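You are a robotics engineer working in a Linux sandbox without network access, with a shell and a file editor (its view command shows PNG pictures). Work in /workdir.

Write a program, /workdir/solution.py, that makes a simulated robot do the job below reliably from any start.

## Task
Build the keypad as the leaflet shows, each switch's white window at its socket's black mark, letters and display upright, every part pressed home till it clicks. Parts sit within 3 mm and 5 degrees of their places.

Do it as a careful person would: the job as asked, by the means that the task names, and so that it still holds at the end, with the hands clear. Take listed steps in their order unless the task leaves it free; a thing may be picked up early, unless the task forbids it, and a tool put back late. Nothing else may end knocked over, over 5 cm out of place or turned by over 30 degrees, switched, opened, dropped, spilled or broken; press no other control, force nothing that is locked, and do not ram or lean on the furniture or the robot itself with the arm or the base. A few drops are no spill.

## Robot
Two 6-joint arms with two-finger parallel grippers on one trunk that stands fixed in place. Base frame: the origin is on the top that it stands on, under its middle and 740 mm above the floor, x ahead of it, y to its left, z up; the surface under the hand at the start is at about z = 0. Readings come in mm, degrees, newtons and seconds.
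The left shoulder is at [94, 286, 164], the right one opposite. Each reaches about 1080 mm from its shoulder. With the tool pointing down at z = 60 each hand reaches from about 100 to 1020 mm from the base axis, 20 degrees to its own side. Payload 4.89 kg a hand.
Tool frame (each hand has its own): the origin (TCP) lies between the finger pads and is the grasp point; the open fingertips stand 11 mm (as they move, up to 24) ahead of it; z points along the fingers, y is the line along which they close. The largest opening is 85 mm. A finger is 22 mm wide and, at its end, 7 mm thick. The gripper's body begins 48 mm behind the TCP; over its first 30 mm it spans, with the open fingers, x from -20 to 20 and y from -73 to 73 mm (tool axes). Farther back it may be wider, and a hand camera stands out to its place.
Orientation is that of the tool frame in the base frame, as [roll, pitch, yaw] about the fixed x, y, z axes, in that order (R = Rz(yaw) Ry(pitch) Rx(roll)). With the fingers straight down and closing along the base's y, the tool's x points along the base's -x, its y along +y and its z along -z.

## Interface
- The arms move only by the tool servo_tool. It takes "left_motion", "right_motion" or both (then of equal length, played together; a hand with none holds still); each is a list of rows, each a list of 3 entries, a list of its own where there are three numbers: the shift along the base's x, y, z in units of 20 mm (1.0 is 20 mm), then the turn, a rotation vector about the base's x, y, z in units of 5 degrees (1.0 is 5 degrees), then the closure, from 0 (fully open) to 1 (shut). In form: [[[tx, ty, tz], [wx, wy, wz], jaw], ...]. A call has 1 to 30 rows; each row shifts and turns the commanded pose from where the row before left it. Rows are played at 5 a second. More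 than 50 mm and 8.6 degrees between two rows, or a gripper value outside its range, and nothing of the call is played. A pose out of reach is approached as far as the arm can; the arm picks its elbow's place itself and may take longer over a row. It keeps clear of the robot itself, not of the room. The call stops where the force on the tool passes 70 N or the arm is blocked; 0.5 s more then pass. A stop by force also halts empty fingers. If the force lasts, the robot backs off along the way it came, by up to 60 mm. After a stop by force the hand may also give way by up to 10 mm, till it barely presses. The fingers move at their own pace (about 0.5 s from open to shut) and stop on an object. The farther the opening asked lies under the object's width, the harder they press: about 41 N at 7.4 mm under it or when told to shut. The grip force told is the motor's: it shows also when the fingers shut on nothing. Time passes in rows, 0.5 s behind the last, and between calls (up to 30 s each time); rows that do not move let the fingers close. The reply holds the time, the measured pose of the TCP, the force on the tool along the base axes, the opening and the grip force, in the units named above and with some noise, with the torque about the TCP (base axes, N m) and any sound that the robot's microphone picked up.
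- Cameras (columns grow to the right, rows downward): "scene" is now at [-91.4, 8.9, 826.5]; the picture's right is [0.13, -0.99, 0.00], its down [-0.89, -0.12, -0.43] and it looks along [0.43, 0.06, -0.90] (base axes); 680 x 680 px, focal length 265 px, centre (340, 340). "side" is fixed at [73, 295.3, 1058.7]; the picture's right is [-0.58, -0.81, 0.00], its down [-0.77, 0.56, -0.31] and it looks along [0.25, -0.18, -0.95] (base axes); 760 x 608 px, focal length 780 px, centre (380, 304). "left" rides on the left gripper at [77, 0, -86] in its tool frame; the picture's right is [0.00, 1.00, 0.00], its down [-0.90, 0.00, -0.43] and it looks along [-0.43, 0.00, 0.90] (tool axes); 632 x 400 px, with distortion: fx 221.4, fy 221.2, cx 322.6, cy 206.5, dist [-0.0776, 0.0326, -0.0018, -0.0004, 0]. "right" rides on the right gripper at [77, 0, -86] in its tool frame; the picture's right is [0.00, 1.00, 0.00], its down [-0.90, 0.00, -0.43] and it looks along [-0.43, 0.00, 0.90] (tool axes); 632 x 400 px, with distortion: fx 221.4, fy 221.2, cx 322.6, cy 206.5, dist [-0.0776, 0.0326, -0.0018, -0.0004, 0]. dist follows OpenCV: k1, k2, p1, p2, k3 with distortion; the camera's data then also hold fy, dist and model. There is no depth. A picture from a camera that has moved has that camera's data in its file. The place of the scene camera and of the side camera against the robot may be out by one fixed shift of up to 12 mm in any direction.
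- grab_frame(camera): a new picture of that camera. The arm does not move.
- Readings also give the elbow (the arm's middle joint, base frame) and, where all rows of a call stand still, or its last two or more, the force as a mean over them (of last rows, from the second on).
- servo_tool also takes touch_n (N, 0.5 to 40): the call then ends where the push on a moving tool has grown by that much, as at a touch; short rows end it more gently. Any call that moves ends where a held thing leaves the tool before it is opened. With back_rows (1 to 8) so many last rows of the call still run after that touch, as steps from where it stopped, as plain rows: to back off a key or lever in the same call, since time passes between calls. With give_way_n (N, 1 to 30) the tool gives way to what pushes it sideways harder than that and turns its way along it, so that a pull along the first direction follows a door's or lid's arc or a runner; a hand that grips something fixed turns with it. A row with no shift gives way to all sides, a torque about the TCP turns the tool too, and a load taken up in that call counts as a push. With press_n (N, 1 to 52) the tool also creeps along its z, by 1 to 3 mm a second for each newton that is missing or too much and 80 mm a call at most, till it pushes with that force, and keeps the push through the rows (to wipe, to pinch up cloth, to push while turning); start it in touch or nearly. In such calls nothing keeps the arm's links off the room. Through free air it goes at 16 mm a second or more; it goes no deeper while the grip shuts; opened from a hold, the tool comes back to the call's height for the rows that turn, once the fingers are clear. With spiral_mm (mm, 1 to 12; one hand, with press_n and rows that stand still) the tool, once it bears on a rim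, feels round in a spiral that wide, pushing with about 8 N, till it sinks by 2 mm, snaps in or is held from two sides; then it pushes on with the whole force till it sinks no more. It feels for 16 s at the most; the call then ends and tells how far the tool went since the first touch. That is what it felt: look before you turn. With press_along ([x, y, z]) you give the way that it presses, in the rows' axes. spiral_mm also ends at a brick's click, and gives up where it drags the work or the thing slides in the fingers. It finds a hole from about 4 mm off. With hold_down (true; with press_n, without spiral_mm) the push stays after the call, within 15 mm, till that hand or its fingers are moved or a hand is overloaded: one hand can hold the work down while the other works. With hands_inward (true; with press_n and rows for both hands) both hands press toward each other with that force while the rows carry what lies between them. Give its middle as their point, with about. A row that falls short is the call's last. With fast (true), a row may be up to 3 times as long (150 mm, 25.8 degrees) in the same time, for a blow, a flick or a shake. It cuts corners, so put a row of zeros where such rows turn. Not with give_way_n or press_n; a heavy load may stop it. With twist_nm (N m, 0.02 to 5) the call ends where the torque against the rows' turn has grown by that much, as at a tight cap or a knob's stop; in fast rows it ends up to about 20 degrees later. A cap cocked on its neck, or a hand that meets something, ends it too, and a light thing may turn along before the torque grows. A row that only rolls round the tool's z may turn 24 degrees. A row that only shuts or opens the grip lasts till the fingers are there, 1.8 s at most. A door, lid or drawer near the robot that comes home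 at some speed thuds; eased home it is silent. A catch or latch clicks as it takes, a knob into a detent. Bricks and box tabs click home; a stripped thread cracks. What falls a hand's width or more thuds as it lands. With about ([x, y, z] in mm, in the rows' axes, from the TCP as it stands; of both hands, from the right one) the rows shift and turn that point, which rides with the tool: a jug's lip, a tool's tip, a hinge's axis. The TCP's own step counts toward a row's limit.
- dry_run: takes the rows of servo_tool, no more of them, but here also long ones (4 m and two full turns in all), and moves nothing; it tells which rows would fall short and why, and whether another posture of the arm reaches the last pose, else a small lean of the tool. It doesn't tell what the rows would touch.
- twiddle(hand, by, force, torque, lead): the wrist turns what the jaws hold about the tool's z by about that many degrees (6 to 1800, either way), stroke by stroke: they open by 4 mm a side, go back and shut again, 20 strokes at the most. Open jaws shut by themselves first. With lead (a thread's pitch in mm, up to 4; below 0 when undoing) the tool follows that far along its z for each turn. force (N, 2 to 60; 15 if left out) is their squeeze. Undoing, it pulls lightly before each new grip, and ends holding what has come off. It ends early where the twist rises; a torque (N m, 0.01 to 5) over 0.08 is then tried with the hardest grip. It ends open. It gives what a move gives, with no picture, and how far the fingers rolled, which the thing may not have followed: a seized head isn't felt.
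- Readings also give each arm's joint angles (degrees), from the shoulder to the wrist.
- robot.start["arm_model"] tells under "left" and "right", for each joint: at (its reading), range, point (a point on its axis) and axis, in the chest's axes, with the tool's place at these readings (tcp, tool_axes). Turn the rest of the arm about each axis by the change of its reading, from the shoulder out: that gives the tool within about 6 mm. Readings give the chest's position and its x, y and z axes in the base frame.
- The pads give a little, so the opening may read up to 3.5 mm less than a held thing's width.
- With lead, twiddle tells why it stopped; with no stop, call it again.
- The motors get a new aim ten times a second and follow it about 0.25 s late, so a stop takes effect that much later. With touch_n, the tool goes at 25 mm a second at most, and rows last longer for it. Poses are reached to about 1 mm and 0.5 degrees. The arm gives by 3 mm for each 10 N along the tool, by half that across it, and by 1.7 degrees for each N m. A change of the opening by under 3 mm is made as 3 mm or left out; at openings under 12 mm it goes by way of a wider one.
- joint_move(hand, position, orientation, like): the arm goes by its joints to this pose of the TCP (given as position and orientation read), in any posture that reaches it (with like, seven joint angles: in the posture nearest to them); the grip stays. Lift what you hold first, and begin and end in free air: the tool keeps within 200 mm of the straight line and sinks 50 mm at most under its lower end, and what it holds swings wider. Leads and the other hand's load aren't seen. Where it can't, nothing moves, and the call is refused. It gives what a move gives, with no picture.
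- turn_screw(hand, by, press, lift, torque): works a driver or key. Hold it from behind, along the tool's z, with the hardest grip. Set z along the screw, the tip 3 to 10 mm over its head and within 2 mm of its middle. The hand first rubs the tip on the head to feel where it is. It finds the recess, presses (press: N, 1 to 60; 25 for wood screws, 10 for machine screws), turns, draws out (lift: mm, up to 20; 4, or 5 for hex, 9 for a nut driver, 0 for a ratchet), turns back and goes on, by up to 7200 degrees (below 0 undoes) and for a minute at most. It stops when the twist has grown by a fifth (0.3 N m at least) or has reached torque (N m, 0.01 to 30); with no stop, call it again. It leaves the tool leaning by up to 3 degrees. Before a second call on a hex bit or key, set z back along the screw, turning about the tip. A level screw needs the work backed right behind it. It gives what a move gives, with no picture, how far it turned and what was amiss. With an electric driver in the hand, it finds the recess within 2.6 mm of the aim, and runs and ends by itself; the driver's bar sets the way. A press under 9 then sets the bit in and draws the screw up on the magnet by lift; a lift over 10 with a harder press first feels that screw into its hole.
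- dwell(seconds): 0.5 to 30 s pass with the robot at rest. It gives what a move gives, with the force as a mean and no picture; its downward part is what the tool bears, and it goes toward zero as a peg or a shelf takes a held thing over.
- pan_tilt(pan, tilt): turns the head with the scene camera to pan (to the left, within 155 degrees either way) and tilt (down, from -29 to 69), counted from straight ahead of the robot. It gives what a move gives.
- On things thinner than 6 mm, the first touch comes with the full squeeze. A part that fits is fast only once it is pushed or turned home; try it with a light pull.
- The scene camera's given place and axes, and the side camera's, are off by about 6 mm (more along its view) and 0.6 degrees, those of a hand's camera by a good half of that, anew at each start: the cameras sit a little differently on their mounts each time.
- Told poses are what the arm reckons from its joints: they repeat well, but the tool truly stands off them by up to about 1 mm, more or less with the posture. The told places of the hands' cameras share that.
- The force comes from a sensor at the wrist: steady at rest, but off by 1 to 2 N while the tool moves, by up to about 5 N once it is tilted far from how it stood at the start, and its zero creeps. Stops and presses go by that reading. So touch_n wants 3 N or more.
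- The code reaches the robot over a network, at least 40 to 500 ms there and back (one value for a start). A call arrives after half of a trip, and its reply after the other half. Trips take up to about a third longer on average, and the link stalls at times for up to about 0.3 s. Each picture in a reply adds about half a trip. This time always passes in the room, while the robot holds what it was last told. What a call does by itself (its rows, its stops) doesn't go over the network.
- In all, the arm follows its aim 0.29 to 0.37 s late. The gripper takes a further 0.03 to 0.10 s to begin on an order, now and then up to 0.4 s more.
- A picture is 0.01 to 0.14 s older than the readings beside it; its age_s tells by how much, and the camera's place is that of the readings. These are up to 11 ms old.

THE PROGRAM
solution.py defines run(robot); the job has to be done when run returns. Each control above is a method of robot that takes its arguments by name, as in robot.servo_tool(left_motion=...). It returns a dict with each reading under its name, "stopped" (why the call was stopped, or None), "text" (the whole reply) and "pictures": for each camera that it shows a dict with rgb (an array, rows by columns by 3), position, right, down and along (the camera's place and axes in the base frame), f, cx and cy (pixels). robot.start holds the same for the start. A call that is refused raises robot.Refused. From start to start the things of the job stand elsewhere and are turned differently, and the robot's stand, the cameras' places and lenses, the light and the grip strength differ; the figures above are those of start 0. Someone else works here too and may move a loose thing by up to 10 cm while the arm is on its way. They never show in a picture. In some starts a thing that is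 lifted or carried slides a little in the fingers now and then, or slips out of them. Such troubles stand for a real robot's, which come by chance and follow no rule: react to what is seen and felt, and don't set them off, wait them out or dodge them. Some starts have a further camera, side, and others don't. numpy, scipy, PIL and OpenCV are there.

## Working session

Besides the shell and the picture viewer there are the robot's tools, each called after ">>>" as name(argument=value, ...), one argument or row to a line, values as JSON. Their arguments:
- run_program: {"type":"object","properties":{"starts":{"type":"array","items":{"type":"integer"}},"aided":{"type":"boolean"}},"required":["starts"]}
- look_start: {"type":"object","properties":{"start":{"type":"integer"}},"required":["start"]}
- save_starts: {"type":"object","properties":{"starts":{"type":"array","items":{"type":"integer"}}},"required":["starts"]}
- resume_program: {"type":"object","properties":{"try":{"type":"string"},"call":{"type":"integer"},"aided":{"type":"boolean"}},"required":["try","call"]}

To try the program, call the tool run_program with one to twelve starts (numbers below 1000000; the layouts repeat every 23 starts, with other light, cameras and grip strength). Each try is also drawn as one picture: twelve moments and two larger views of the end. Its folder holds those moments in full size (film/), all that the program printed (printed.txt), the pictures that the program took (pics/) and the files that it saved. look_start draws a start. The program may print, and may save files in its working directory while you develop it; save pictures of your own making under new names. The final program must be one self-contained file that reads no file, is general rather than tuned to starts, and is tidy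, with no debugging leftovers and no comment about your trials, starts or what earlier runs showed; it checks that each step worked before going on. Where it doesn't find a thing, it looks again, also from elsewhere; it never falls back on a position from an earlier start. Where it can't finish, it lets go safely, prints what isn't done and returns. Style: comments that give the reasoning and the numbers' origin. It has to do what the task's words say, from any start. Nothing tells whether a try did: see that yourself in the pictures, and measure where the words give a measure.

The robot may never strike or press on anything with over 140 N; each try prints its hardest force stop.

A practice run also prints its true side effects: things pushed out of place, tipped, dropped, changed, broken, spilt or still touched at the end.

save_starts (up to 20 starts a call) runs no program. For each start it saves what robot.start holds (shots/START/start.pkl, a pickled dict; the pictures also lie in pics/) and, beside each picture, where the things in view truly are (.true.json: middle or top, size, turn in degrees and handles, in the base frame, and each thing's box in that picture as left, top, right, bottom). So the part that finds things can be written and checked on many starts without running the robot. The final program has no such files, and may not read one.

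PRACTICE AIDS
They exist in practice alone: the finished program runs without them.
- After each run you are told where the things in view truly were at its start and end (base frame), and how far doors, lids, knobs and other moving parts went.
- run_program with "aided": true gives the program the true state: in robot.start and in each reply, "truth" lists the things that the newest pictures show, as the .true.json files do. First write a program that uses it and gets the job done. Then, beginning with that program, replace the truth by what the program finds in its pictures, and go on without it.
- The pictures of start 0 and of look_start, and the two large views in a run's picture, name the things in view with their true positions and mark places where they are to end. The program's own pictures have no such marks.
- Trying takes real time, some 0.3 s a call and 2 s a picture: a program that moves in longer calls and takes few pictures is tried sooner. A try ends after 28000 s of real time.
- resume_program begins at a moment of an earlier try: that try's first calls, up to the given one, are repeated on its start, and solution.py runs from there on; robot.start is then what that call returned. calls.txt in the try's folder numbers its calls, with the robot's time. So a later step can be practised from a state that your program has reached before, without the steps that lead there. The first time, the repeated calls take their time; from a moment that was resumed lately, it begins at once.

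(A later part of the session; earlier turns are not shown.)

```bash
cd /workdir; cat src/40_bench.py src/50_hands.py
```

```text
# ------------------------------------------------- the bench, the leaflet and the case
# The case's frame lies on its plate, x along the row of keys and y toward the display, which is
# also the side of the sockets' black marks. All sizes were measured in hand-camera pictures.

PLATE_Z = 21.9
SOCKETS = [(side * 24 + 19.05 * k, -19.0) for side, first in ((-1, -3), (1, 0)) for k in range(first, first + 4)]
DISPLAY_AT, SHAFTS = (0.0, 24.0), [(-99.0, 20.0), (99.0, 20.0)]
FRAME_HALF, FRAME_HEIGHT, SHAFT_HEIGHT = (23.3, 13.0), 3.0, 13.3        # the display's frame; the knobs' shafts

# The leaflet's frame lies in the middle of its foot, x toward the wall. Its sheet leans back.
SHEET_WIDTH, SHEET_HEIGHT, STAND_DEPTH = 424.0, 314.0, 195.0
SHEET = pose(turn=(0, -61, 0)) @ pose((SHEET_HEIGHT / 2, 0, 0))
SHEET_EDGES = apply(SHEET, rectangle_edges((0, 0, 0), (SHEET_HEIGHT / 2, SHEET_WIDTH / 2), 14, True))


def tint(rgb):
    """Colour without brightness: the logarithms of red and of blue over green."""
    levels = np.log(np.asarray(rgb, np.float32) + 6)
    return levels[..., [0, 2]] - levels[..., 1:2]


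def find_bench(view):
    """The bench top's least and greatest x and y: as far as its colour goes on."""
    xs, ys = np.arange(-400, 1100, 5.0), np.arange(-1100, 1100, 5.0)
    colours = tint(view.sample(cv2.blur(view.rgb, (3, 3)), grid(xs, ys, 0)))
    inner_x, inner_y = (xs > 100) & (xs < 400), np.abs(ys) < 550
    wood = norm(colours - np.median(colours[inner_y][:, inner_x], axis=(0, 1)), axis=-1) < 0.15
    xs, ys = xs[wood[inner_y].mean(0) > 0.25], ys[wood[:, inner_x].mean(1) > 0.25]
    return np.array([[xs[0], ys[0]], [xs[-1], ys[-1]]])


def match_leaflet(views, middle, reach, yaws, cell):
    """The pose near middle at which the sheet's outline has paper inside it and something darker outside.

    Gives it with the mean contrast (a logarithm, 0.3 at most).
    """
    spots, inward = SHEET_EDGES[::2, 0], 10 * (SHEET_EDGES[::2, 2] - SHEET_EDGES[::2, 0])
    steps = np.arange(-reach, reach + 1, cell)
    places = grid(middle[0] + steps, middle[1] + steps, 0).reshape(-1, 1, 3)
    images = [np.log(cv2.GaussianBlur(view.pale(), (0, 0), 1) + 6) for view in views]
    best = (None, -np.inf)
    for yaw in yaws:
        contrasts = []
        for view, image in zip(views, images):
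            seen = view.sees(apply(level(*middle[:2], 0, yaw), spots), border=15) | (view.hand is None)
            inside, outside = (view.sample(image, places + apply(level(0, 0, 0, yaw), (spots + side * inward)[seen]))
                               for side in (cell, -cell)) if seen.any() else np.zeros((2, len(places), 0))
            contrasts.append(np.clip(inside - outside, -0.3, 0.3))
        scores = np.hstack(contrasts).sum(1) / max(np.hstack(contrasts).shape[1], 20)
        if scores.max() > best[1]:
            best = (level(*places[scores.argmax(), 0], yaw), scores.max())
    return best


def match_case(view, middle, reach, yaws, cell, boxes=()):
    """The case's pose within reach of middle, from its pattern seen from above, and the match (0 to 1)."""
    spots = grid(np.arange(-136, 137, cell), np.arange(-56, 57, cell), 0)[..., :2]
    pattern = np.full(spots.shape[:2], 0.55, np.float32)
    patches = [((0, 0), (125, 46), 0.2), ((0, 0), (121, 42), 1), (DISPLAY_AT, (23, 13), 0.15)]
    for at, half, shade in patches + [(socket, (7.1, 7.1), 0.15) for socket in SOCKETS]:
        pattern[np.all(np.abs(spots - at) <= half, -1)] = shade
    count = int((reach + 140) / cell)
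    steps = cell * np.arange(-count, count + 1)
    plane = grid(middle[0] + steps, middle[1] + steps, PLATE_Z)
    top = view.sample(view.pale(), plane)
    seen = view.sees(plane.reshape(-1, 3), boxes).reshape(top.shape)
    if not seen.any():
        return None, 0.0
    usual = float(np.median(top[seen]))
    top[~seen] = usual
    top += np.random.default_rng(0).normal(0, 0.03 * usual, top.shape).astype(np.float32)   # blank areas match nothing
    top, pattern = (cv2.GaussianBlur(image, (0, 0), 1) for image in (top, pattern))
    best = (None, 0.0)
    for yaw in yaws:
        turned = cv2.warpAffine(top, cv2.getRotationMatrix2D((count, count), float(yaw), 1), top.shape,
                                borderValue=usual)
        _, score, _, corner = cv2.minMaxLoc(cv2.matchTemplate(turned, pattern, cv2.TM_CCOEFF_NORMED))
        if score > best[1]:
            x, y = steps[list(corner)] - spots[0, 0]
            best = (level(*middle[:2], PLATE_Z, yaw) @ pose((x, y, 0)), score)
    return best


class Room:
    """What is known to stand on the bench."""

    def __init__(self):
        self.bench = self.leaflet = self.case = None
        self.doubt = 45.0       # how far off the leaflet may be; at first only the head's camera has seen it
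        self.spots = []         # loose parts and trays
        self.fitted = {}        # for a place on the plate, the half sizes of what is fitted there

    def tall_boxes(self):
        """Things that stand in the way of arms and of eyes."""
        if self.leaflet is None:
            return list(MAST)
        gap, half_width = 8 + self.doubt, SHEET_WIDTH / 2
        return MAST + [Box(self.leaflet @ SHEET @ pose((0, 0, -10)), (SHEET_HEIGHT / 2 + 3, half_width, 12), gap=gap),
                       Box(self.leaflet @ pose((STAND_DEPTH - 65, 0, 60)), (65, half_width, 60), gap=gap),
                       Box(pose((self.bench[1, 0] + 200, 0, 0)), (200, 2000, 2000), gap=30)]      # the wall

    def fittings(self):
        """What stands on the case's plate."""
        sizes = {DISPLAY_AT: (*np.subtract(FRAME_HALF, 0.3), FRAME_HEIGHT - 0.1),
                 **dict.fromkeys(SHAFTS, (3, 3, SHAFT_HEIGHT))}
        return [Box(self.case @ pose((*at, 0)), half, gap=1.5) for at, half in [*sizes.items(), *self.fitted.items()]]

    def case_box(self):
        return Box(self.case @ pose((0, 0, -PLATE_Z / 2)), (125, 46, PLATE_Z / 2), gap=1.5)

    def boxes(self, but=None):
        on_case = [] if self.case is None else [self.case_box(), *self.fittings()]
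        return self.tall_boxes() + on_case + [spot.box() for spot in self.spots if spot is not but]

    def case_edges(self, eye=None):
        """Edges of the white plate, of its empty sockets and, for a given eye, round the display's frame."""
        edges = [rectangle_edges((0, 0, 0), (121, 42), 6, True)]
        edges += [rectangle_edges((*at, 0), (7.1, 7.1), 3.5, False) for at in SOCKETS if at not in self.fitted]
        if eye is not None:
            foot = rectangle_edges((*DISPLAY_AT, 0), FRAME_HALF, 3.5, False)
            faces_away = ((apply(inv(self.case), eye) - foot[:, 0]) * (foot[:, 2] - foot[:, 0])).sum(1) < 0
            edges.append(foot + FRAME_HEIGHT * faces_away[:, None, None] * UP)
        return np.concatenate(edges)

    def shows(self, view, points, border=8):
        """Which points on the bench a picture shows well enough to find a part there."""
        shown = np.all((points[:, :2] > self.bench[0] - 15) & (points[:, :2] < self.bench[1]), 1)
        shown &= norm(points - view.eye, axis=1) < min(600, 2.4 * view.eye[2])
        covers = [Box(box.frame, box.half + 2) for box in self.fittings()]
        shown[shown] = view.sees(points[shown], self.tall_boxes() + covers, border)
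        return shown


# ---------------------------------------------------------------------- the hands

PARKED = np.array([-145.0, 380, 330, 0, 90, 0])     # swung back, its shoulder clear of the work
AJAR = 30.0                                         # the opening of an empty hand on its way
TRAVEL_FLOOR = 30.0                                 # over any loose part, known or not
TRAVEL_SPARE = 12.0                                 # a moving arm strays from its line


class Hands:
    """Moves one arm at a time, the other being parked, and takes the pictures.

    Every move starts from the measured pose, so errors of the commanded one never add up.
    """

    def __init__(self, robot, room):
        self.robot, self.room, self.reply = robot, room, robot.start
        self.asked = dict.fromkeys(HANDS, AJAR)
        self.mount = dict.fromkeys(HANDS, np.eye(4))
        self.load = dict.fromkeys(HANDS)        # a held part's middle (tool frame) and radius
        self.snaps = 0
        self.active = None
        self.random = np.random.default_rng(0)

    def tool(self, hand):
        turn = Rotation.from_euler("xyz", self.reply[hand + "_orientation"], degrees=True)
        return pose(self.reply[hand + "_position"], turn.as_rotvec(degrees=True))

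    def posture(self, hand):
        return posture_of(hand, self.tool(hand))

    def width(self, hand):
        return min(self.reply[hand + "_grip_width"], WIDEST)

    def force(self, hand):
        return np.array(self.reply[hand + "_ft_force"], float)

    def rows(self, hand, path):
        steps = [change(a, b) for a, b in zip([self.tool(hand), *path], path)]
        return [[(shift / 20).tolist(), (turn / 5).tolist(), 1 - self.asked[hand] / WIDEST] for shift, turn in steps]

    def send(self, hand, rows, **options):
        """Plays rows as they are; False if they were stopped or fell short."""
        try:
            self.reply = self.robot.servo_tool(**{hand + "_motion": rows}, **options)
        except self.robot.Refused as refusal:
            raise Setback(f"a move was refused: {refusal}") from refusal
        lines = self.reply["text"].splitlines()
        self.snaps += any(line.startswith("heard") and "snap" in line for line in lines)
        if self.reply["stopped"] and "as much as was asked" not in self.reply["stopped"] or "out of reach" in self.reply["text"]: say("    stop:", self.reply["stopped"], [l[:200] for l in lines if "out of reach" in l])  # dev
        return not self.reply["stopped"] and "out of reach" not in self.reply["text"]

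    def play(self, hand, path, still=1, **options):
        """Goes through the poses, a row each, or more where they lie too far apart for one."""
        path = [tool for a, b in zip([self.tool(hand), *path], path) for tool in line(a, b, 48, 8.4)]
        rows = self.rows(hand, path + path[-1:] * still)
        return all(self.send(hand, rows[first:first + 30], **options) for first in range(0, len(rows), 30))

    def slide(self, hand, goal, step=15.0, still=1, **options):
        """Goes to a pose in a straight line."""
        return self.play(hand, line(self.tool(hand), goal, step, 6), still, **options)

    def shift(self, hand, by, step=15.0, still=1, **options):
        return self.slide(hand, moved(self.tool(hand), by), step, still, **options)

    def grip(self, hand, opening):
        self.asked[hand] = float(opening)
        self.play(hand, [self.tool(hand)], still=2)

    def settle(self, hand, goal, within=0.25):
        """Comes down to a near pose exactly. The joints ignore steps under 1 mm, so corrections go by way of a bob."""
        self.slide(hand, goal)
        for _ in range(3):
            shift, turn = change(self.tool(hand), goal)
            if norm(shift[:2]) < within and abs(shift[2]) < 3 * within and norm(turn) < 0.4:
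                break
            self.play(hand, [moved(goal, height * UP) for height in (6, 6, 3, 1, 0)])

    # -- ways through free air

    def room_at(self, hand, postures, opening=None, floor=TRAVEL_FLOOR, boxes=None, loaded=True):
        """clearance() among the things in the room; the other arm counts as parked once work has begun."""
        other = OTHER[hand]
        standing = arm_boxes(other, PARKED if self.active else self.posture(other), self.width(other))
        boxes = self.room.boxes() if boxes is None else boxes
        opening = self.width(hand) if opening is None else opening
        return clearance(hand, postures, opening, boxes + standing, floor, self.load[hand] if loaded else None)

    def route(self, hand, end, spare):
        """Postures from here to end with straight, clear ways between them, or None."""
        start = self.posture(hand)
        at_ends = self.room_at(hand, [start, end])

        def is_clear(a, b):
            way = np.linspace(a, b, int(norm((b - a) * POSTURE_MM) / 20) + 2)
            from_ends = norm((way[:, None] - [start, end]) * POSTURE_MM, axis=-1)
            needed = np.minimum(spare, (at_ends - 1.5 + 0.1 * from_ends).min(1))    # tight ends are eased away from
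            return all(np.all(self.room_at(hand, way[k::4]) >= needed[k::4]) for k in (2, 0, 1, 3) if k < len(way))

        def raised(posture, height):
            return np.r_[posture[:2], max(height, posture[2]), posture[3:]]

        def detours():
            yield []
            for height in (90, 130, 200, 290, 380):
                yield [raised(start, height), raised(end, height)]
            for spread in np.linspace(0.1, 1, 250):
                ahead, height = self.random.uniform((200, 70), (650, 380))
                ways = [p + spread * self.random.uniform(size=6) * ([p[0], ahead, height, 0, 90, p[5]] - p)
                        + spread * self.random.normal(size=6) * [12, 0, 0, 0, 0, 25] for p in (start, end)]
                yield ways[:1] + [np.r_[(start[0] + end[0]) / 2, ahead, height, 0, 90, (start[5] + end[5]) / 2]] * (
                    self.random.uniform() < 0.5) + ways[1:]

        if at_ends[1] < -1:
            return None
        for vias in detours():
            postures = [start, *vias, end]
            if all(is_clear(a, b) for a, b in zip(postures, postures[1:])):
                for k in range(len(vias), 0, -1):
                    if is_clear(postures[k - 1], postures[k + 1]):
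                        del postures[k]
                return postures
        return None

    def legs(self, hand, postures):
        """The poses of each straight way, a row apart: 45 mm and 8 degrees, less when low."""
        legs = []
        for a, b in zip(postures, postures[1:]):
            tools = Skeleton(hand, np.linspace(a, b, 9)).tools
            stride = 45 if min(a[2], b[2]) > 110 else 30
            rows = max(max(norm(shift) / stride, norm(turn) / 8) for shift, turn in map(change, tools, tools[1:]))
            legs.append(list(Skeleton(hand, np.linspace(a, b, int(8 * rows) + 2)[1:]).tools))
        return legs

    def plan(self, hand, goal, beyond=()):
        """Legs to goal that the robot agrees to, with the poses beyond it, or None."""
        for spare in (TRAVEL_SPARE, 2.5 * TRAVEL_SPARE):
            postures = self.route(hand, posture_of(hand, goal), spare)
            if postures is None:
                say("    no route", hand, self.posture(hand).round(), posture_of(hand, goal).round(), self.room_at(hand, [self.posture(hand), posture_of(hand, goal)]))  # dev
                break
            legs = self.legs(hand, postures)
            skip = sum(map(len, legs)) // (28 - len(legs) - len(beyond)) + 1
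            path = [tool for leg in legs for tool in leg[::-skip][::-1]] + list(beyond)
            answer = self.robot.dry_run(**{hand + "_motion": self.rows(hand, path)})
            if "fall short" not in answer["text"]:
                return legs
            say("    dry run:", len(path), answer["text"][:200], posture_of(hand, goal).round(), self.room_at(hand, [posture_of(hand, goal)]))  # dev
        return None

    def follow(self, hand, legs):
        for leg in legs:
            self.play(hand, leg, still=int(leg is legs[-1]))
            if self.reply["stopped"] or norm(change(self.tool(hand), leg[-1])[0]) > 8:
                raise Setback(f"the {hand} arm did not get there ({self.reply['stopped'] or 'out of reach'})")

    def go(self, hand, goal):
        legs = self.plan(hand, goal)
        if legs is None:
            raise Setback(f"the {hand} arm has no clear way")
        self.follow(hand, legs)

    def park(self, hand):
        if norm((self.posture(hand) - PARKED) * POSTURE_MM) > 50:
            self.go(hand, Skeleton(hand, PARKED).tools[0])

    def use(self, hand):
        if self.active:
            self.park(self.active if self.active != hand else OTHER[hand])
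        self.active = hand

    # -- looking

    def picture(self, camera):
        picture = self.robot.grab_frame(camera=camera)["pictures"][camera]
        arms = [box for hand in HANDS for box in arm_boxes(hand, self.posture(hand), self.width(hand))]
        if camera not in HANDS:
            return View(picture, blockers=arms)
        lens = apply(self.tool(camera), LENS)
        if self.load[camera]:
            arms.append(Box(self.tool(camera) @ pose(self.load[camera][0]), (0, 0, 0), self.load[camera][1]))
        return View(picture, self.mount[camera], [box for box in arms if box.distance(lens) > 8], camera,
                    self.tool(camera))

    def viewpoints(self, hand, point, distance, lean, avoid, off_axis):
        """Free tool poses from which the hand's camera sees a point, each with its room, the best first.

        lean is the wanted turn of the tool about its y; at 25 the camera looks straight down.
        The point lies off_axis degrees from the tool's z toward the fingers, which begin at 35.
        Directions of view near those in avoid are put last.
        """
        sight = apply(pose(turn=(0, -off_axis, 0)), UP)
        tools, costs = [], []
        for farther, leaning, yaw in itertools.product((1, 1.15, 1.4, 1.8), (0, 20, -20, 40, 60), range(0, 360, 20)):
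            tool = level(*point, yaw) @ pose(turn=(0, lean + leaning, 0)) @ FINGERS_DOWN
            tools.append(tool @ pose(-LENS - farther * distance * sight))
            alike = max([tool[:3, :3] @ sight @ (point - eye) / norm(point - eye) for eye in avoid], default=-1)
            apart = np.degrees(np.arccos(np.clip(alike, -1, 1)))
            costs.append(1000 * (farther - 1) + 8 * abs(leaning) + 15 * max(0, 40 - apart))
        postures = np.array([posture_of(hand, tool) for tool in tools])
        room = self.room_at(hand, postures)
        costs += 0.2 * norm((postures - self.posture(hand)) * POSTURE_MM, axis=1) - 8 * np.minimum(room, 15)
        costs += 8 * np.maximum(postures[:, 0] - 100, 0)        # swung that far, the arm is boxed in by the mast
        around = point + 12 * np.array([[1, 0, 0], [-1, 0, 0], [0, 1, 0], [0, -1, 0]])
        for k in np.argsort(costs):
            if room[k] > 2:
                boxes = self.room.tall_boxes() + arm_boxes(hand, postures[k], 0)[:4]
                if not any(box.hides(apply(tools[k], LENS), around).any() for box in boxes):
                    yield tools[k], room[k]

    def look(self, point, distance, lean, off_axis, avoid=(), hands=None):
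        """A picture of a point, taken by the first of the hands that gets a view of it, or None."""
        point = np.array(point, float)
        for hand in hands or self.nearest_first(point):
            refused = []        # after a refusal only roomier poses are worth asking about
            for tool, room in self.viewpoints(hand, point, distance, lean, avoid, off_axis):
                if len(refused) < 6 and room > min(max(refused, default=0), 10 * len(refused)) + 2:
                    self.use(hand)
                    if legs := self.plan(hand, tool):
                        self.follow(hand, legs)
                        return self.picture(hand)
                    refused.append(room + 3)
        return None

    def nearest_first(self, point):
        """The arm on the point's side comes first; near the middle, the one at work."""
        lead = {"left": 120, "right": -120, None: 0}[self.active]
        return HANDS if point[1] + lead > 0 else HANDS[::-1]
```

```bash
cd /workdir; cat src/60_parts.py src/65_find.py
```

```text
# --------------------------------------------------------------- what the parts look like
# A part's frame lies under the middle of its foot; y points to a switch's window and to the top of
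# any lettering, so a part in its place has the case's axes. Sizes come from close-up pictures.

BODY, LIGHT, DARK, CYAN = range(4)          # paints

# Outlines of the bold sans-serif capitals, 141 units high; a bar sets a hole apart.
LETTERS = {
    "A": "113,0 101,36 47,36 35,0 5,0 56,141 91,141 142,0|74,119 54,58 94,58",
    "D": "139,72 131,33 107,9 71,0 14,0 14,141 65,141 97,137 120,123 134,101"
         "|110,72 107,92 98,106 83,115 64,118 43,118 43,23 68,23 85,26 98,36 107,52",
    "F": "43,118 43,74 115,74 115,52 43,52 43,0 14,0 14,141 118,141 118,118",
    "H": "104.6,0 104.6,60.4 43.2,60.4 43.2,0 13.7,0 13.7,140.9 43.2,140.9 43.2,84.8 104.6,84.8 104.6,140.9 "
         "134.1,140.9 134.1,0",
    "J": "52,-2 33,0 19,8 9,20 3,38 32,42 39,26 53,21 66,27 70,44 70,118 42,118 42,141 100,141 100,45 97,25 87,10 72,1",
    "K": "111,0 61,65 43,51 43,0 14,0 14,141 43,141 43,77 107,141 141,141 81,81 146,0",
    "L": "14,0 14,141 43,141 43,23 119,23 119,0",
    "S": "129,41 125,22 113,9 94,1 68,-2 44,0 26,8 13,20 6,37 34,41 39,32 46,25 69,20 92,25 100,39 96,49 86,55 "
         "62,62 40,68 28,73 20,80 14,90 12,104 16,120 27,133 44,140 69,143 92,141 108,135 119,124 125,108 96,104 "
         "87,118 68,122 48,118 41,105 44,96 52,90 75,84 104,76 118,68 126,56"}


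def block(x0, x1, y0, y1, z):
    return np.array([[x0, y0, z], [x1, y0, z], [x1, y1, z], [x0, y1, z]], float)


def square(width, z):
    return block(-width / 2, width / 2, -width / 2, width / 2, z)


def circle(diameter, z, count=16):
    angles = np.linspace(0, 2 * np.pi, count, endpoint=False)
    return np.c_[diameter / 2 * np.cos(angles), diameter / 2 * np.sin(angles), np.full(count, z)]


def lettering(letter, z):
    """A letter 7.5 mm high, centred on the cap."""
    loops = [np.array([spot.split(",") for spot in loop.split()], float) for loop in LETTERS[letter].split("|")]
    middle = (loops[0].min(0) + loops[0].max(0)) / 2
    return [np.c_[(loop - middle) * 7.5 / 141, np.full(len(loop), z)] for loop in loops]


class Shape:
    """A part as a stack of convex solids with flat faces, and the tilts at which it can lie still."""

    def __init__(self, kind, solids, marks, tilts, round_=False, letter=None):
        """solids: (lower outline, upper outline, paint). marks: (outlines, paint, the solid that bears it)."""
        self.kind, self.tilts, self.round, self.letter = kind, tilts, round_, letter
        faces = []
        for number, (low, high, paint) in enumerate(solids):
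            sides = [np.array([low[k - 1], low[k], high[k], high[k - 1]]) for k in range(len(low))]
            faces += [([face], paint, number) for face in sides + [low[::-1], high]]
        faces += marks
        self.paints, self.solid = (np.array([face[k] for face in faces]) for k in (1, 2))
        self.levels = np.array([[low[0, 2], high[0, 2]] for low, high, _ in solids])
        self.corners = np.concatenate([loop for face in faces for loop in face[0]])
        ends = iter(np.cumsum([0] + [len(loop) for face in faces for loop in face[0]]))
        self.loops = [[slice(start := next(ends), start + len(loop)) for loop in face[0]] for face in faces]
        self.anchors = np.array([face[0][0][0] for face in faces])
        areas = np.array([np.cross(face[0][0], np.roll(face[0][0], -1, 0)).sum(0) for face in faces])
        self.normals = areas * np.where(np.arange(len(faces)) < len(faces) - len(marks), 1,
                                        np.sign((areas * self.anchors).sum(1)))[:, None]
        self.middle = np.array([0, 0, self.corners[:, 2].max() / 2])
        self.half = np.abs(self.corners - self.middle).max(0)
        self.radius = norm(self.corners - self.middle, axis=1).max()

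    def faces_seen(self, eye):
        """The faces turned to an eye (part frame), the farthest solid's first."""
        front = np.flatnonzero(((eye - self.anchors) * self.normals).sum(1) > 0)
        away = np.maximum(self.levels[:, 0] - eye[2], eye[2] - self.levels[:, 1])
        return front[np.argsort(-away[self.solid[front]], kind="stable")]

    def lowest(self, frame):
        return apply(frame, self.corners)[:, 2].min()

    def at_rest(self, middle, yaw, tilt, spin):
        return level(*middle, yaw) @ pose(turn=(0, tilt, 0)) @ level(0, 0, 0, spin) @ pose(-self.middle)


# A switch stands on its thin pin, and falls over easily onto one of its flanks.
SWITCH = Shape("switch",
               [(circle(4, 0, 6), circle(4, 3.4, 6), BODY), (square(13.7, 3.4), square(13.7, 8), BODY),
                (square(15.6, 8), square(15.6, 9), BODY), (square(14.6, 9), square(14, 12.6), BODY),
                (square(14, 12.6), square(12.4, 14.6), BODY), (square(3, 14.6), square(3, 18.1), DARK)],
               [([block(-4, 4, 3.6, 6, 14.6)], LIGHT, 4),
                ([np.array([[-4, 7.25, 9.9], [4, 7.25, 9.9], [4, 7.05, 12.6], [-4, 7.05, 12.6]])], LIGHT, 3),
                ([block(-2.1, 2.1, -0.65, 0.65, 18.2)], LIGHT, 5), ([block(-0.65, 0.65, -2.1, 2.1, 18.2)], LIGHT, 5)],
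               (0, 32, 77, 101, 144))
DISPLAY = Shape("display", [(block(-20, 20, -10, 10, 0), block(-20, 20, -10, 10, 12), BODY)],
                [([block(-16.2, 16.2, -7, -4.5, 12)], CYAN, 0), ([block(-15.3, 15.3, -1.3, 4.9, 12)], LIGHT, 0)],
                (0, 90, 180))
KNOB = Shape("knob", [(circle(21.8, 0), circle(21.8, 15), BODY), (circle(21.8, 15), circle(19.8, 16), BODY)],
             [([circle(6.5, 0)[::-1] - [0, 0, 0.01]], DARK, 0)], (0, 90, 180), round_=True)


def cap(letter, paint):
    return Shape("cap", [(square(18, 0), square(16.4, 8), BODY), (square(16.4, 8), square(13.4, 12), BODY)],
                 [(lettering(letter, 12.1), paint, 1), ([square(5, -0.01)], DARK, 0)], (0, 100, 180), letter=letter)


CAPS = {"blue": cap("A", LIGHT), "white": cap("S", DARK), "pink": cap("D", LIGHT), "yellow": cap("F", DARK),
        "green": cap("H", LIGHT), "red": cap("J", LIGHT), "orange": cap("K", DARK), "purple": cap("L", LIGHT)}
HUES = {"red": 3, "orange": 22, "yellow": 42, "green": 122, "teal": 178, "blue": 222, "purple": 268, "pink": 335}


def shapes_of(colour):
    """The kit's shapes in a colour. The knobs' gold is too near yellow and orange to tell by hue."""
    shapes = [SWITCH] * (colour in HUES) + [KNOB] * (colour in ("yellow", "orange")) + [DISPLAY] * (colour == "black")
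    return shapes + ([CAPS[colour]] if colour in CAPS else [])


# How each kind goes in, as felt with the wrist. home: its foot's height over the plate when it has
# clicked. rest: how far over home it stands in its place unpressed. rim: the same if it misses.
# grip: how far up the part the fingertips stay, clear of the plate and the frame. aside: their
# shift toward the case's +x, which keeps the 22 mm wide fingers off the neighbour fitted before.
Seat = namedtuple("Seat", "home rest rim grip aside")
SEATS = {"switch": Seat(-8.0, 1.5, 5.2, 9.4, 1.5), "cap": Seat(6.8, 1.1, 3.6, 3.0, 2.8),
         "display": Seat(0.0, 1.3, 3.0, 5.0, 0.0), "knob": Seat(2.0, 1.5, 11.0, 5.0, 0.0)}

# The leaflet's steps in their order; keys are counted from the left, the display being on top.
Step = namedtuple("Step", "name colour shape at")
STEPS = ([Step(f"the {colour} switch", colour, SWITCH, at) for colour, at in
          zip(("red", "yellow", "green", "blue", "purple", "orange", "teal", "pink"), SOCKETS)]
         + [Step("the display", "black", DISPLAY, DISPLAY_AT)]
         + [Step(f"the {colour} cap", colour, shape, at) for (colour, shape), at in zip(CAPS.items(), SOCKETS)]
         + [Step(f"the {side} knob", "yellow", KNOB, at) for side, at in zip(HANDS, SHAFTS)])


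# ------------------------------------------------------------------- finding the parts

WOOD_TINT = np.array([0.165, -0.23])        # of the bench, against the white plate
TRAY_HALF = np.array([78.5, 22.5, 7.0])


class Blob:
    """A patch of a picture that stands out from the wood."""

    def __init__(self, view, colour, pixels, is_cut):
        self.colour, self.is_cut = colour, is_cut
        self.hull = cv2.convexHull(pixels.astype(np.float32))[:, 0]
        self.place = view.on_plane(middle_of(self.hull), 9)[0]
        self.range = norm(self.place - view.eye)
        # Its size across the line of sight, in mm; half a pixel all round belongs to it too.
        rays = view.rays(np.concatenate([self.hull + step for step in itertools.product((-0.5, 0.5), repeat=2)]))
        outline = Box.rod(view.eye, self.place, 0).local(view.eye + rays * self.range)[:, :2].astype(np.float32)
        self.narrow, self.long = sorted(cv2.minAreaRect(outline)[1])
        self.fill = len(pixels) / (cv2.contourArea(self.hull) + cv2.arcLength(self.hull, True) / 2 + 1)
        self.frame = None       # a tray's pose


def middle_of(outline):
    moments = cv2.moments(cv2.convexHull(outline.astype(np.float32)))
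    return np.array([moments["m10"], moments["m01"]]) / moments["m00"] if moments["m00"] else outline.mean(0)


def hue_of(rgb, white):
    balanced = np.float32(rgb / np.exp([white[0], 0, white[1]]))
    return cv2.cvtColor(balanced.reshape(-1, 1, 3), cv2.COLOR_RGB2HSV)[:, 0, 0].reshape(balanced.shape[:-1])


def colour_masks(view, white):
    """Which pixels are coloured, grey, dark and bluish. white is the camera's tint of the white plate."""
    smooth = cv2.GaussianBlur(view.rgb.astype(np.float32), (0, 0), 0.6)
    # Glare greys the wood and shadows darken it, so grey and dark are judged against the 100 mm around.
    small = cv2.resize(view.rgb, None, fx=0.25, fy=0.25, interpolation=cv2.INTER_AREA)
    span = 2 * int(np.clip(50 * view.focal[0] / view.eye[2] / 4, 2, 20)) + 1
    around = cv2.resize(cv2.medianBlur(small, span), view.rgb.shape[1::-1])
    tints = tint(smooth) - white
    woodiness, usual = (t @ WOOD_TINT / (WOOD_TINT @ WOOD_TINT) for t in (tints, tint(around) - white))
    is_coloured = norm(tints - np.clip(woodiness, 0, 1.6)[..., None] * WOOD_TINT, axis=-1) > 0.24
    is_grey = ~is_coloured & (woodiness < 0.48 * np.clip(usual, 0.6, 1.1))
    is_dark = ~is_coloured & (smooth[..., 0] < 0.42 * around[..., 0])
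    return is_coloured, is_grey, is_dark, is_coloured & (np.abs(hue_of(smooth, white) - 220) < 55)


def find_blobs(view, white, room):
    """The blobs on the bench and on the case that have the size of a part or of a foam tray."""
    rows, columns = view.rgb.shape[:2]
    ground = view.on_plane(grid(np.arange(1, columns + 2, 3.0), np.arange(1, rows + 2, 3.0), 0)[..., :2], 2)
    near = room.shows(view, ground, border=-3)
    beside_case = near & ~Box(room.case @ pose((0, 0, -11)), (127, 48, 13)).hides(view.eye, ground)
    near, beside_case = (np.kron(m.reshape(-1, (columns + 3) // 3), np.ones((3, 3), bool))[:rows, :columns]
                         for m in (near, beside_case))
    is_coloured, is_grey, is_dark, is_bluish = colour_masks(view, white)
    blobs = []
    # The black display comes with its grey and bluish glints and its cyan bar.
    for colour, mask, usable, least, most in (("black", is_grey | is_dark | is_bluish, beside_case, 26, 58),
                                              (None, is_coloured, near, 11, 40),
                                              ("white", is_grey & ~is_dark, beside_case, 13, 36)):
        rim = cv2.erode(usable.astype(np.uint8), np.ones((3, 3)), borderValue=0) == 0
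        _, labels, stats, _ = cv2.connectedComponentsWithStats((mask & usable).astype(np.uint8))
        for number in sorted(np.flatnonzero(stats[1:, 4] >= 14) + 1, key=lambda k: -stats[k, 4]):
            x, y, width, height, _ = stats[number]
            pixels = np.argwhere(labels[y:y + height, x:x + width] == number)[:, ::-1] + [x, y]
            inside = pixels[:, 1], pixels[:, 0]
            blob = Blob(view, colour, pixels, rim[inside].any())
            if colour is None:
                hue = hue_of(view.rgb[inside].mean(0), white)
                blob.colour = min(HUES, key=lambda name: abs(wrapped(hue - HUES[name])))
            if colour == "black" and (is_dark[inside].mean() < 0.15 or is_bluish[inside].mean() > 0.45):
                continue
            if least < blob.long < most and blob.narrow > 9 and blob.fill > 0.4:
                # A glint on a part, or the fringe where it meets the wood, is no part of its own.
                if all(norm(blob.place - other.place) > max(14, other.long / 2) for other in blobs if other.frame is None):
                    blobs.append(blob)
            elif colour == "white" and not blob.is_cut:
                middle, sides, yaw = cv2.minAreaRect(view.on_plane(blob.hull, 12)[:, :2].astype(np.float32))
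                if np.all(np.abs(sorted(sides, reverse=True) - 2 * TRAY_HALF[:2] - 4) < 13):
                    blob.colour, blob.place = "tray", np.r_[middle, TRAY_HALF[2]]
                    blob.frame = level(*blob.place, yaw + 90 * (sides[0] < sides[1]))
                    blobs.append(blob)
    return blobs


class Patch:
    """The piece of a picture round a part, to be compared with drawings of that part."""

    STIFF = [(0.1, 0.3, 1), (0.1, 1, 1), (0.1, 0.2, 0.2), (0.1, 0.3, 1)]
    EXTRA = 10
    FINE = 4        # drawings are made this many times finer than the picture

    def __init__(self, view, outline, span=60, window=None):
        """outline: pixels that bound the part. span: the most pixels to work with.

        window: pixels that bound what the fingers leave to be seen.
        """
        self.view, self.middle = view, middle_of(outline)
        extent = np.ptp(outline, axis=0)
        self.scale = min(1.0, span / (1.3 * extent.max() + 8))
        self.size = np.ceil((1.3 * extent + 8) * self.scale).astype(int)
        self.corner = np.round((outline.min(0) + outline.max(0) - self.size / self.scale) / 2)
        warp = np.c_[np.eye(2) / self.scale, self.corner]
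        smooth = cv2.GaussianBlur(view.rgb.astype(np.float32), (0, 0), 0.6 / self.scale)
        image = cv2.warpAffine(smooth, warp, tuple(self.size), flags=cv2.INTER_LINEAR | cv2.WARP_INVERSE_MAP,
                               borderMode=cv2.BORDER_REPLICATE)
        self.blur = np.hypot(0.6, 0.7 * self.scale)          # ours and the lens's
        inside = self.mask(outline)
        shown = np.ones_like(inside) if window is None else self.mask(window)
        body = np.median(image[inside & shown > 0], axis=0)
        inside = cv2.dilate(inside, cv2.getStructuringElement(cv2.MORPH_ELLIPSE, (5, 5))) | 1 - shown
        behind = cv2.inpaint(np.round(image).astype(np.uint8), inside, 2, cv2.INPAINT_TELEA)
        behind = np.where(inside[..., None], behind, image)
        unit = np.percentile(image.max(2), 90)
        self.shown = np.flatnonzero(shown)
        self.image, self.behind = image[shown > 0] / unit, behind[shown > 0] / unit
        self.paints = np.array([body / unit, (1, 1, 1), (0.3, 0.3, 0.3), (0.35, 0.75, 0.9)])
        # Shade makes a face darker, glare makes it paler, and nothing changes its hue.
        axes = [np.linalg.qr(np.c_[paint, (1, 1, 1.001), (1, -1, 0)])[0].T for paint in self.paints]
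        self.stiffness = np.array(self.STIFF)[..., None] * axes
        self.contrast = ((self.image - self.behind) ** 2).sum()
        self.cell = np.kron(np.arange(self.size.prod()).reshape(self.size[::-1]), np.ones((self.FINE,) * 2, int)).ravel()

    def mask(self, outline):
        corners = np.round((outline - self.corner) * self.scale).astype(np.int32)
        return cv2.fillConvexPoly(np.zeros(self.size[::-1], np.uint8), corners, 1)

    @classmethod
    def around(cls, view, shape, frame, margin, window=None):
        """The patch where a part is expected, give or take margin pixels."""
        pixels = view.project(apply(frame, shape.corners))
        grown = np.concatenate([pixels + step for step in circle(2 * margin, 0, 8)[:, :2]])
        return cls(view, cv2.convexHull(grown.astype(np.float32))[:, 0], window=window)

    def misfit(self, shape, frame):
        """Picture less drawing. Light and glints vary, so each face takes the colour that fits it best."""
        faces = shape.faces_seen(apply(inv(frame), self.view.eye))
        pixels = ((self.view.project(apply(frame, shape.corners)) - self.corner) * self.scale + 0.5) * self.FINE - 0.5
        pixels = np.round(16 * pixels).astype(np.int32)
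        canvas = np.zeros(self.size[::-1] * self.FINE, np.uint8)
        for number, face in enumerate(faces, 1):
            cv2.fillPoly(canvas, [pixels[loop] for loop in shape.loops[face]], number, shift=4)
        count = len(faces) + 1
        cover = np.bincount(self.cell * count + canvas.ravel(), minlength=self.size.prod() * count)
        cover = cover.astype(np.float32).reshape(*self.size[::-1], count) / self.FINE ** 2
        cover = cv2.GaussianBlur(cover, (5, 5), self.blur).reshape(-1, count)[self.shown]
        wanted, cover, paints = self.image - cover[:, :1] * self.behind, cover[:, 1:], shape.paints[faces]
        wanted -= cover @ self.paints[paints]
        springs = self.stiffness[paints] * np.sqrt(cover.sum(0) + self.EXTRA)[:, None, None]
        system = np.kron(cover.T @ cover, np.eye(3)).reshape(count - 1, 3, count - 1, 3)
        system[np.arange(count - 1), :, np.arange(count - 1)] += springs.transpose(0, 2, 1) @ springs
        tints = np.linalg.solve(system.reshape(3 * count - 3, -1), (cover.T @ wanted).ravel()).reshape(-1, 3)
        self.drawing = self.image - wanted + cover @ tints  # dev
        strain = np.zeros((len(shape.paints), 3))
        strain[faces] = (springs @ tints[..., None])[..., 0]
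        return np.r_[wanted - cover @ tints, strain].ravel()


def refine(shape, patches, frame, slack, axes=np.eye(4), rounds=6):
    """Improves a part's pose against the patches (Levenberg-Marquardt); gives it with its cost.

    slack: how far it may shift along and turn about the axes before that costs as much as noise.
    """
    middle, slack = apply(frame, shape.middle), np.array(slack, float)
    free = np.flatnonzero(slack)
    nudge = np.array([0.2, 0.2, 0.2, 1.5, 1.5, 1.5])

    def placed(x):
        step = pose(axes[:3, :3] @ x[:3] + middle, axes[:3, :3] @ x[3:])
        return step @ pose(-middle) @ frame

    def misfit(x):      # 0.15: a pixel's noise, allowing for what neighbouring pixels share
        return np.concatenate([patch.misfit(shape, placed(x)) for patch in patches] + [0.15 * x[free] / slack[free]])

    x = np.zeros(6)
    errors = misfit(x)
    for _ in range(rounds):
        slopes = np.array([(misfit(x + nudge * np.eye(6)[k]) - misfit(x - nudge * np.eye(6)[k])) / 2 for k in free])
        step = np.zeros(6)
        step[free] = -np.linalg.solve(slopes @ slopes.T + 1e-4 * np.eye(len(free)), slopes @ errors) * nudge[free]
        tries = [(misfit(x + share * step), share) for share in (0.4, 1, 2.2)]
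        better, share = min(tries, key=lambda t: t[0] @ t[0])
        gain = 1 - (better @ better) / (errors @ errors)
        if gain > 0:
            x, errors = x + share * step, better
        if gain < 0.003:
            break
    return placed(x), errors @ errors


def centred(shape, frame, patches):
    """The frame shifted so that the part's outline has its middle where the patches have theirs."""
    system, right = 1e-3 * np.eye(3), np.zeros(3)
    for patch in patches:
        view = patch.view
        drawn, seen = view.rays([middle_of(view.project(apply(frame, shape.corners))), patch.middle])
        across = np.eye(3) - np.outer(seen, seen)
        system += across
        right += across @ (seen - drawn) * norm(apply(frame, shape.middle) - view.eye)
    return moved(frame, np.linalg.solve(system, right))


def track(views, shape, frame, slack, axes=np.eye(4), window=None):
    """A part's pose near where it is expected, and the share of what is there that it leaves unexplained."""
    for margin in (2.5, 0.5):
        patches = [Patch.around(view, shape, frame, margin, window) for view in views]
        frame, cost = refine(shape, patches, frame, slack, axes)
    track.debug = patches  # dev
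    return frame, cost / sum(patch.contrast for patch in patches)


def uprightness(view, letter, frame):
    """About 1 if the letter on a cap stands as the frame says, and -1 if it stands on its head.

    H and S differ from themselves turned half round by a fraction of a pixel. What is left when the
    turned picture is taken from the picture shows just that, whatever the blur and the light.
    """
    steps = np.linspace(-5, 5, 41)
    spots = grid(steps * 0.85, steps, 12.1)
    canvas = np.zeros((400, 400), np.float32)       # 25 pixels to the mm
    cv2.fillPoly(canvas, [np.int32(16 * (25 * loop[:, :2] + 199.5)) for loop in lettering(letter, 0)], 1, shift=4)
    canvas = cv2.GaussianBlur(canvas, (0, 0), 25 * 0.4)
    brightness = view.rgb.mean(2)
    left, top = np.maximum(view.project(apply(frame, spots)).min((0, 1)).astype(int) - 8, 0)

    def photo(shift):
        pixels = view.project(apply(frame, spots + [*shift, 0])) - [left, top]
        return map_coordinates(brightness[top:top + 70, left:left + 70], pixels.T[::-1], order=3, mode="nearest")

    def drawing(shift):
        return map_coordinates(canvas, (25 * (spots[..., :2] + shift) + 199.5).T[::-1], order=1)

    def halves(sample):
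        """What stays and what changes in a half turn about the best middle, light's slope apart."""
        def changing(x):
            image = sample(x[:2]) + (spots[..., :2] @ x[2:]).T
            return (image - image[::-1, ::-1]).ravel()
        fit = least_squares(changing, np.full(4, 0.01))
        image = sample(fit.x[:2])
        return (image + image[::-1, ::-1] - 2 * image.mean()).ravel(), fit.fun

    (even, odd), (drawn_even, drawn_odd) = halves(photo), halves(drawing)
    return (odd @ drawn_odd / (drawn_odd @ drawn_odd)) / (even @ drawn_even / (drawn_even @ drawn_even))


def recognise(sightings, colour):
    """What a blob is and how it lies, from (view, blob) in two pictures or more.

    Gives the shape, its frame, the share left unexplained, and by what share the next best answer
    fits worse.
    """
    rough, exact = ([Patch(view, blob.hull, span) for view, blob in sightings] for span in (26, 60))
    place = sightings[0][1].place
    trials = []
    for shape in shapes_of(colour):
        place = apply(centred(shape, shape.at_rest(place, 0, 0, 0), rough), shape.middle)
        for tilt in shape.tilts:
            tipped = tilt % 180 > 0
            spins = (0, 90, 180, 270) if tipped and not shape.round else (0,)
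            yaws = range(0, 360, 18) if tipped or not shape.round else (0,)
            frames = [centred(shape, shape.at_rest(place, yaw, tilt, spin), rough) for yaw in yaws for spin in spins]
            costs = [sum((patch.misfit(shape, frame) ** 2).sum() for patch in rough) for frame in frames]
            trials += [(shape, frames[k]) for k in np.argsort(costs)[:3]]
    slack = (9, 9, 9, 2, 2, 90)
    trials = [(shape, *refine(shape, rough, frame, (9, 9, 9, 0, 0, 90), rounds=3)) for shape, frame in trials]
    trials = [(shape, *refine(shape, exact, frame, slack, rounds=3))
              for shape, frame, _ in sorted(trials, key=lambda t: t[2])[:5]]
    shape, frame, cost = min(trials, key=lambda t: t[2])
    leads = [c / cost - 1 for s, f, c in trials if s is not shape or f[:3, 2] @ frame[:3, 2] < 0.95]
    recognise.debug = exact, [(t[0].kind, round(tilt_of(t[1])), round(t[2] / cost, 2)) for t in trials]  # dev

    exact = [Patch.around(view, shape, frame, 0.5) for view, _ in sightings]
    is_even = shape.letter in ("H", "S")
    spins = (0,) if shape.round else (0, 180) if shape is DISPLAY else (0, 90) if is_even else (0, 90, 180, 270)
    turns = sorted((refine(shape, exact, frame @ level(0, 0, 0, spin), slack) for spin in spins), key=lambda t: t[1])
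    frame, cost = turns[0]
    if tilt_of(frame) < 45:         # of a part that has to be stood up first, the spin does not matter yet
        leads += [c / cost - 1 for _, c in turns[1:]]
        if is_even:
            upright = np.mean([np.clip(uprightness(view, shape.letter, frame), -1, 1) for view, _ in sightings])
            frame = frame @ level(0, 0, 0, 180 * (upright < 0))
            leads.append(abs(upright))
    return shape, frame, cost / sum(patch.contrast for patch in exact), min(leads, default=1.0)
```

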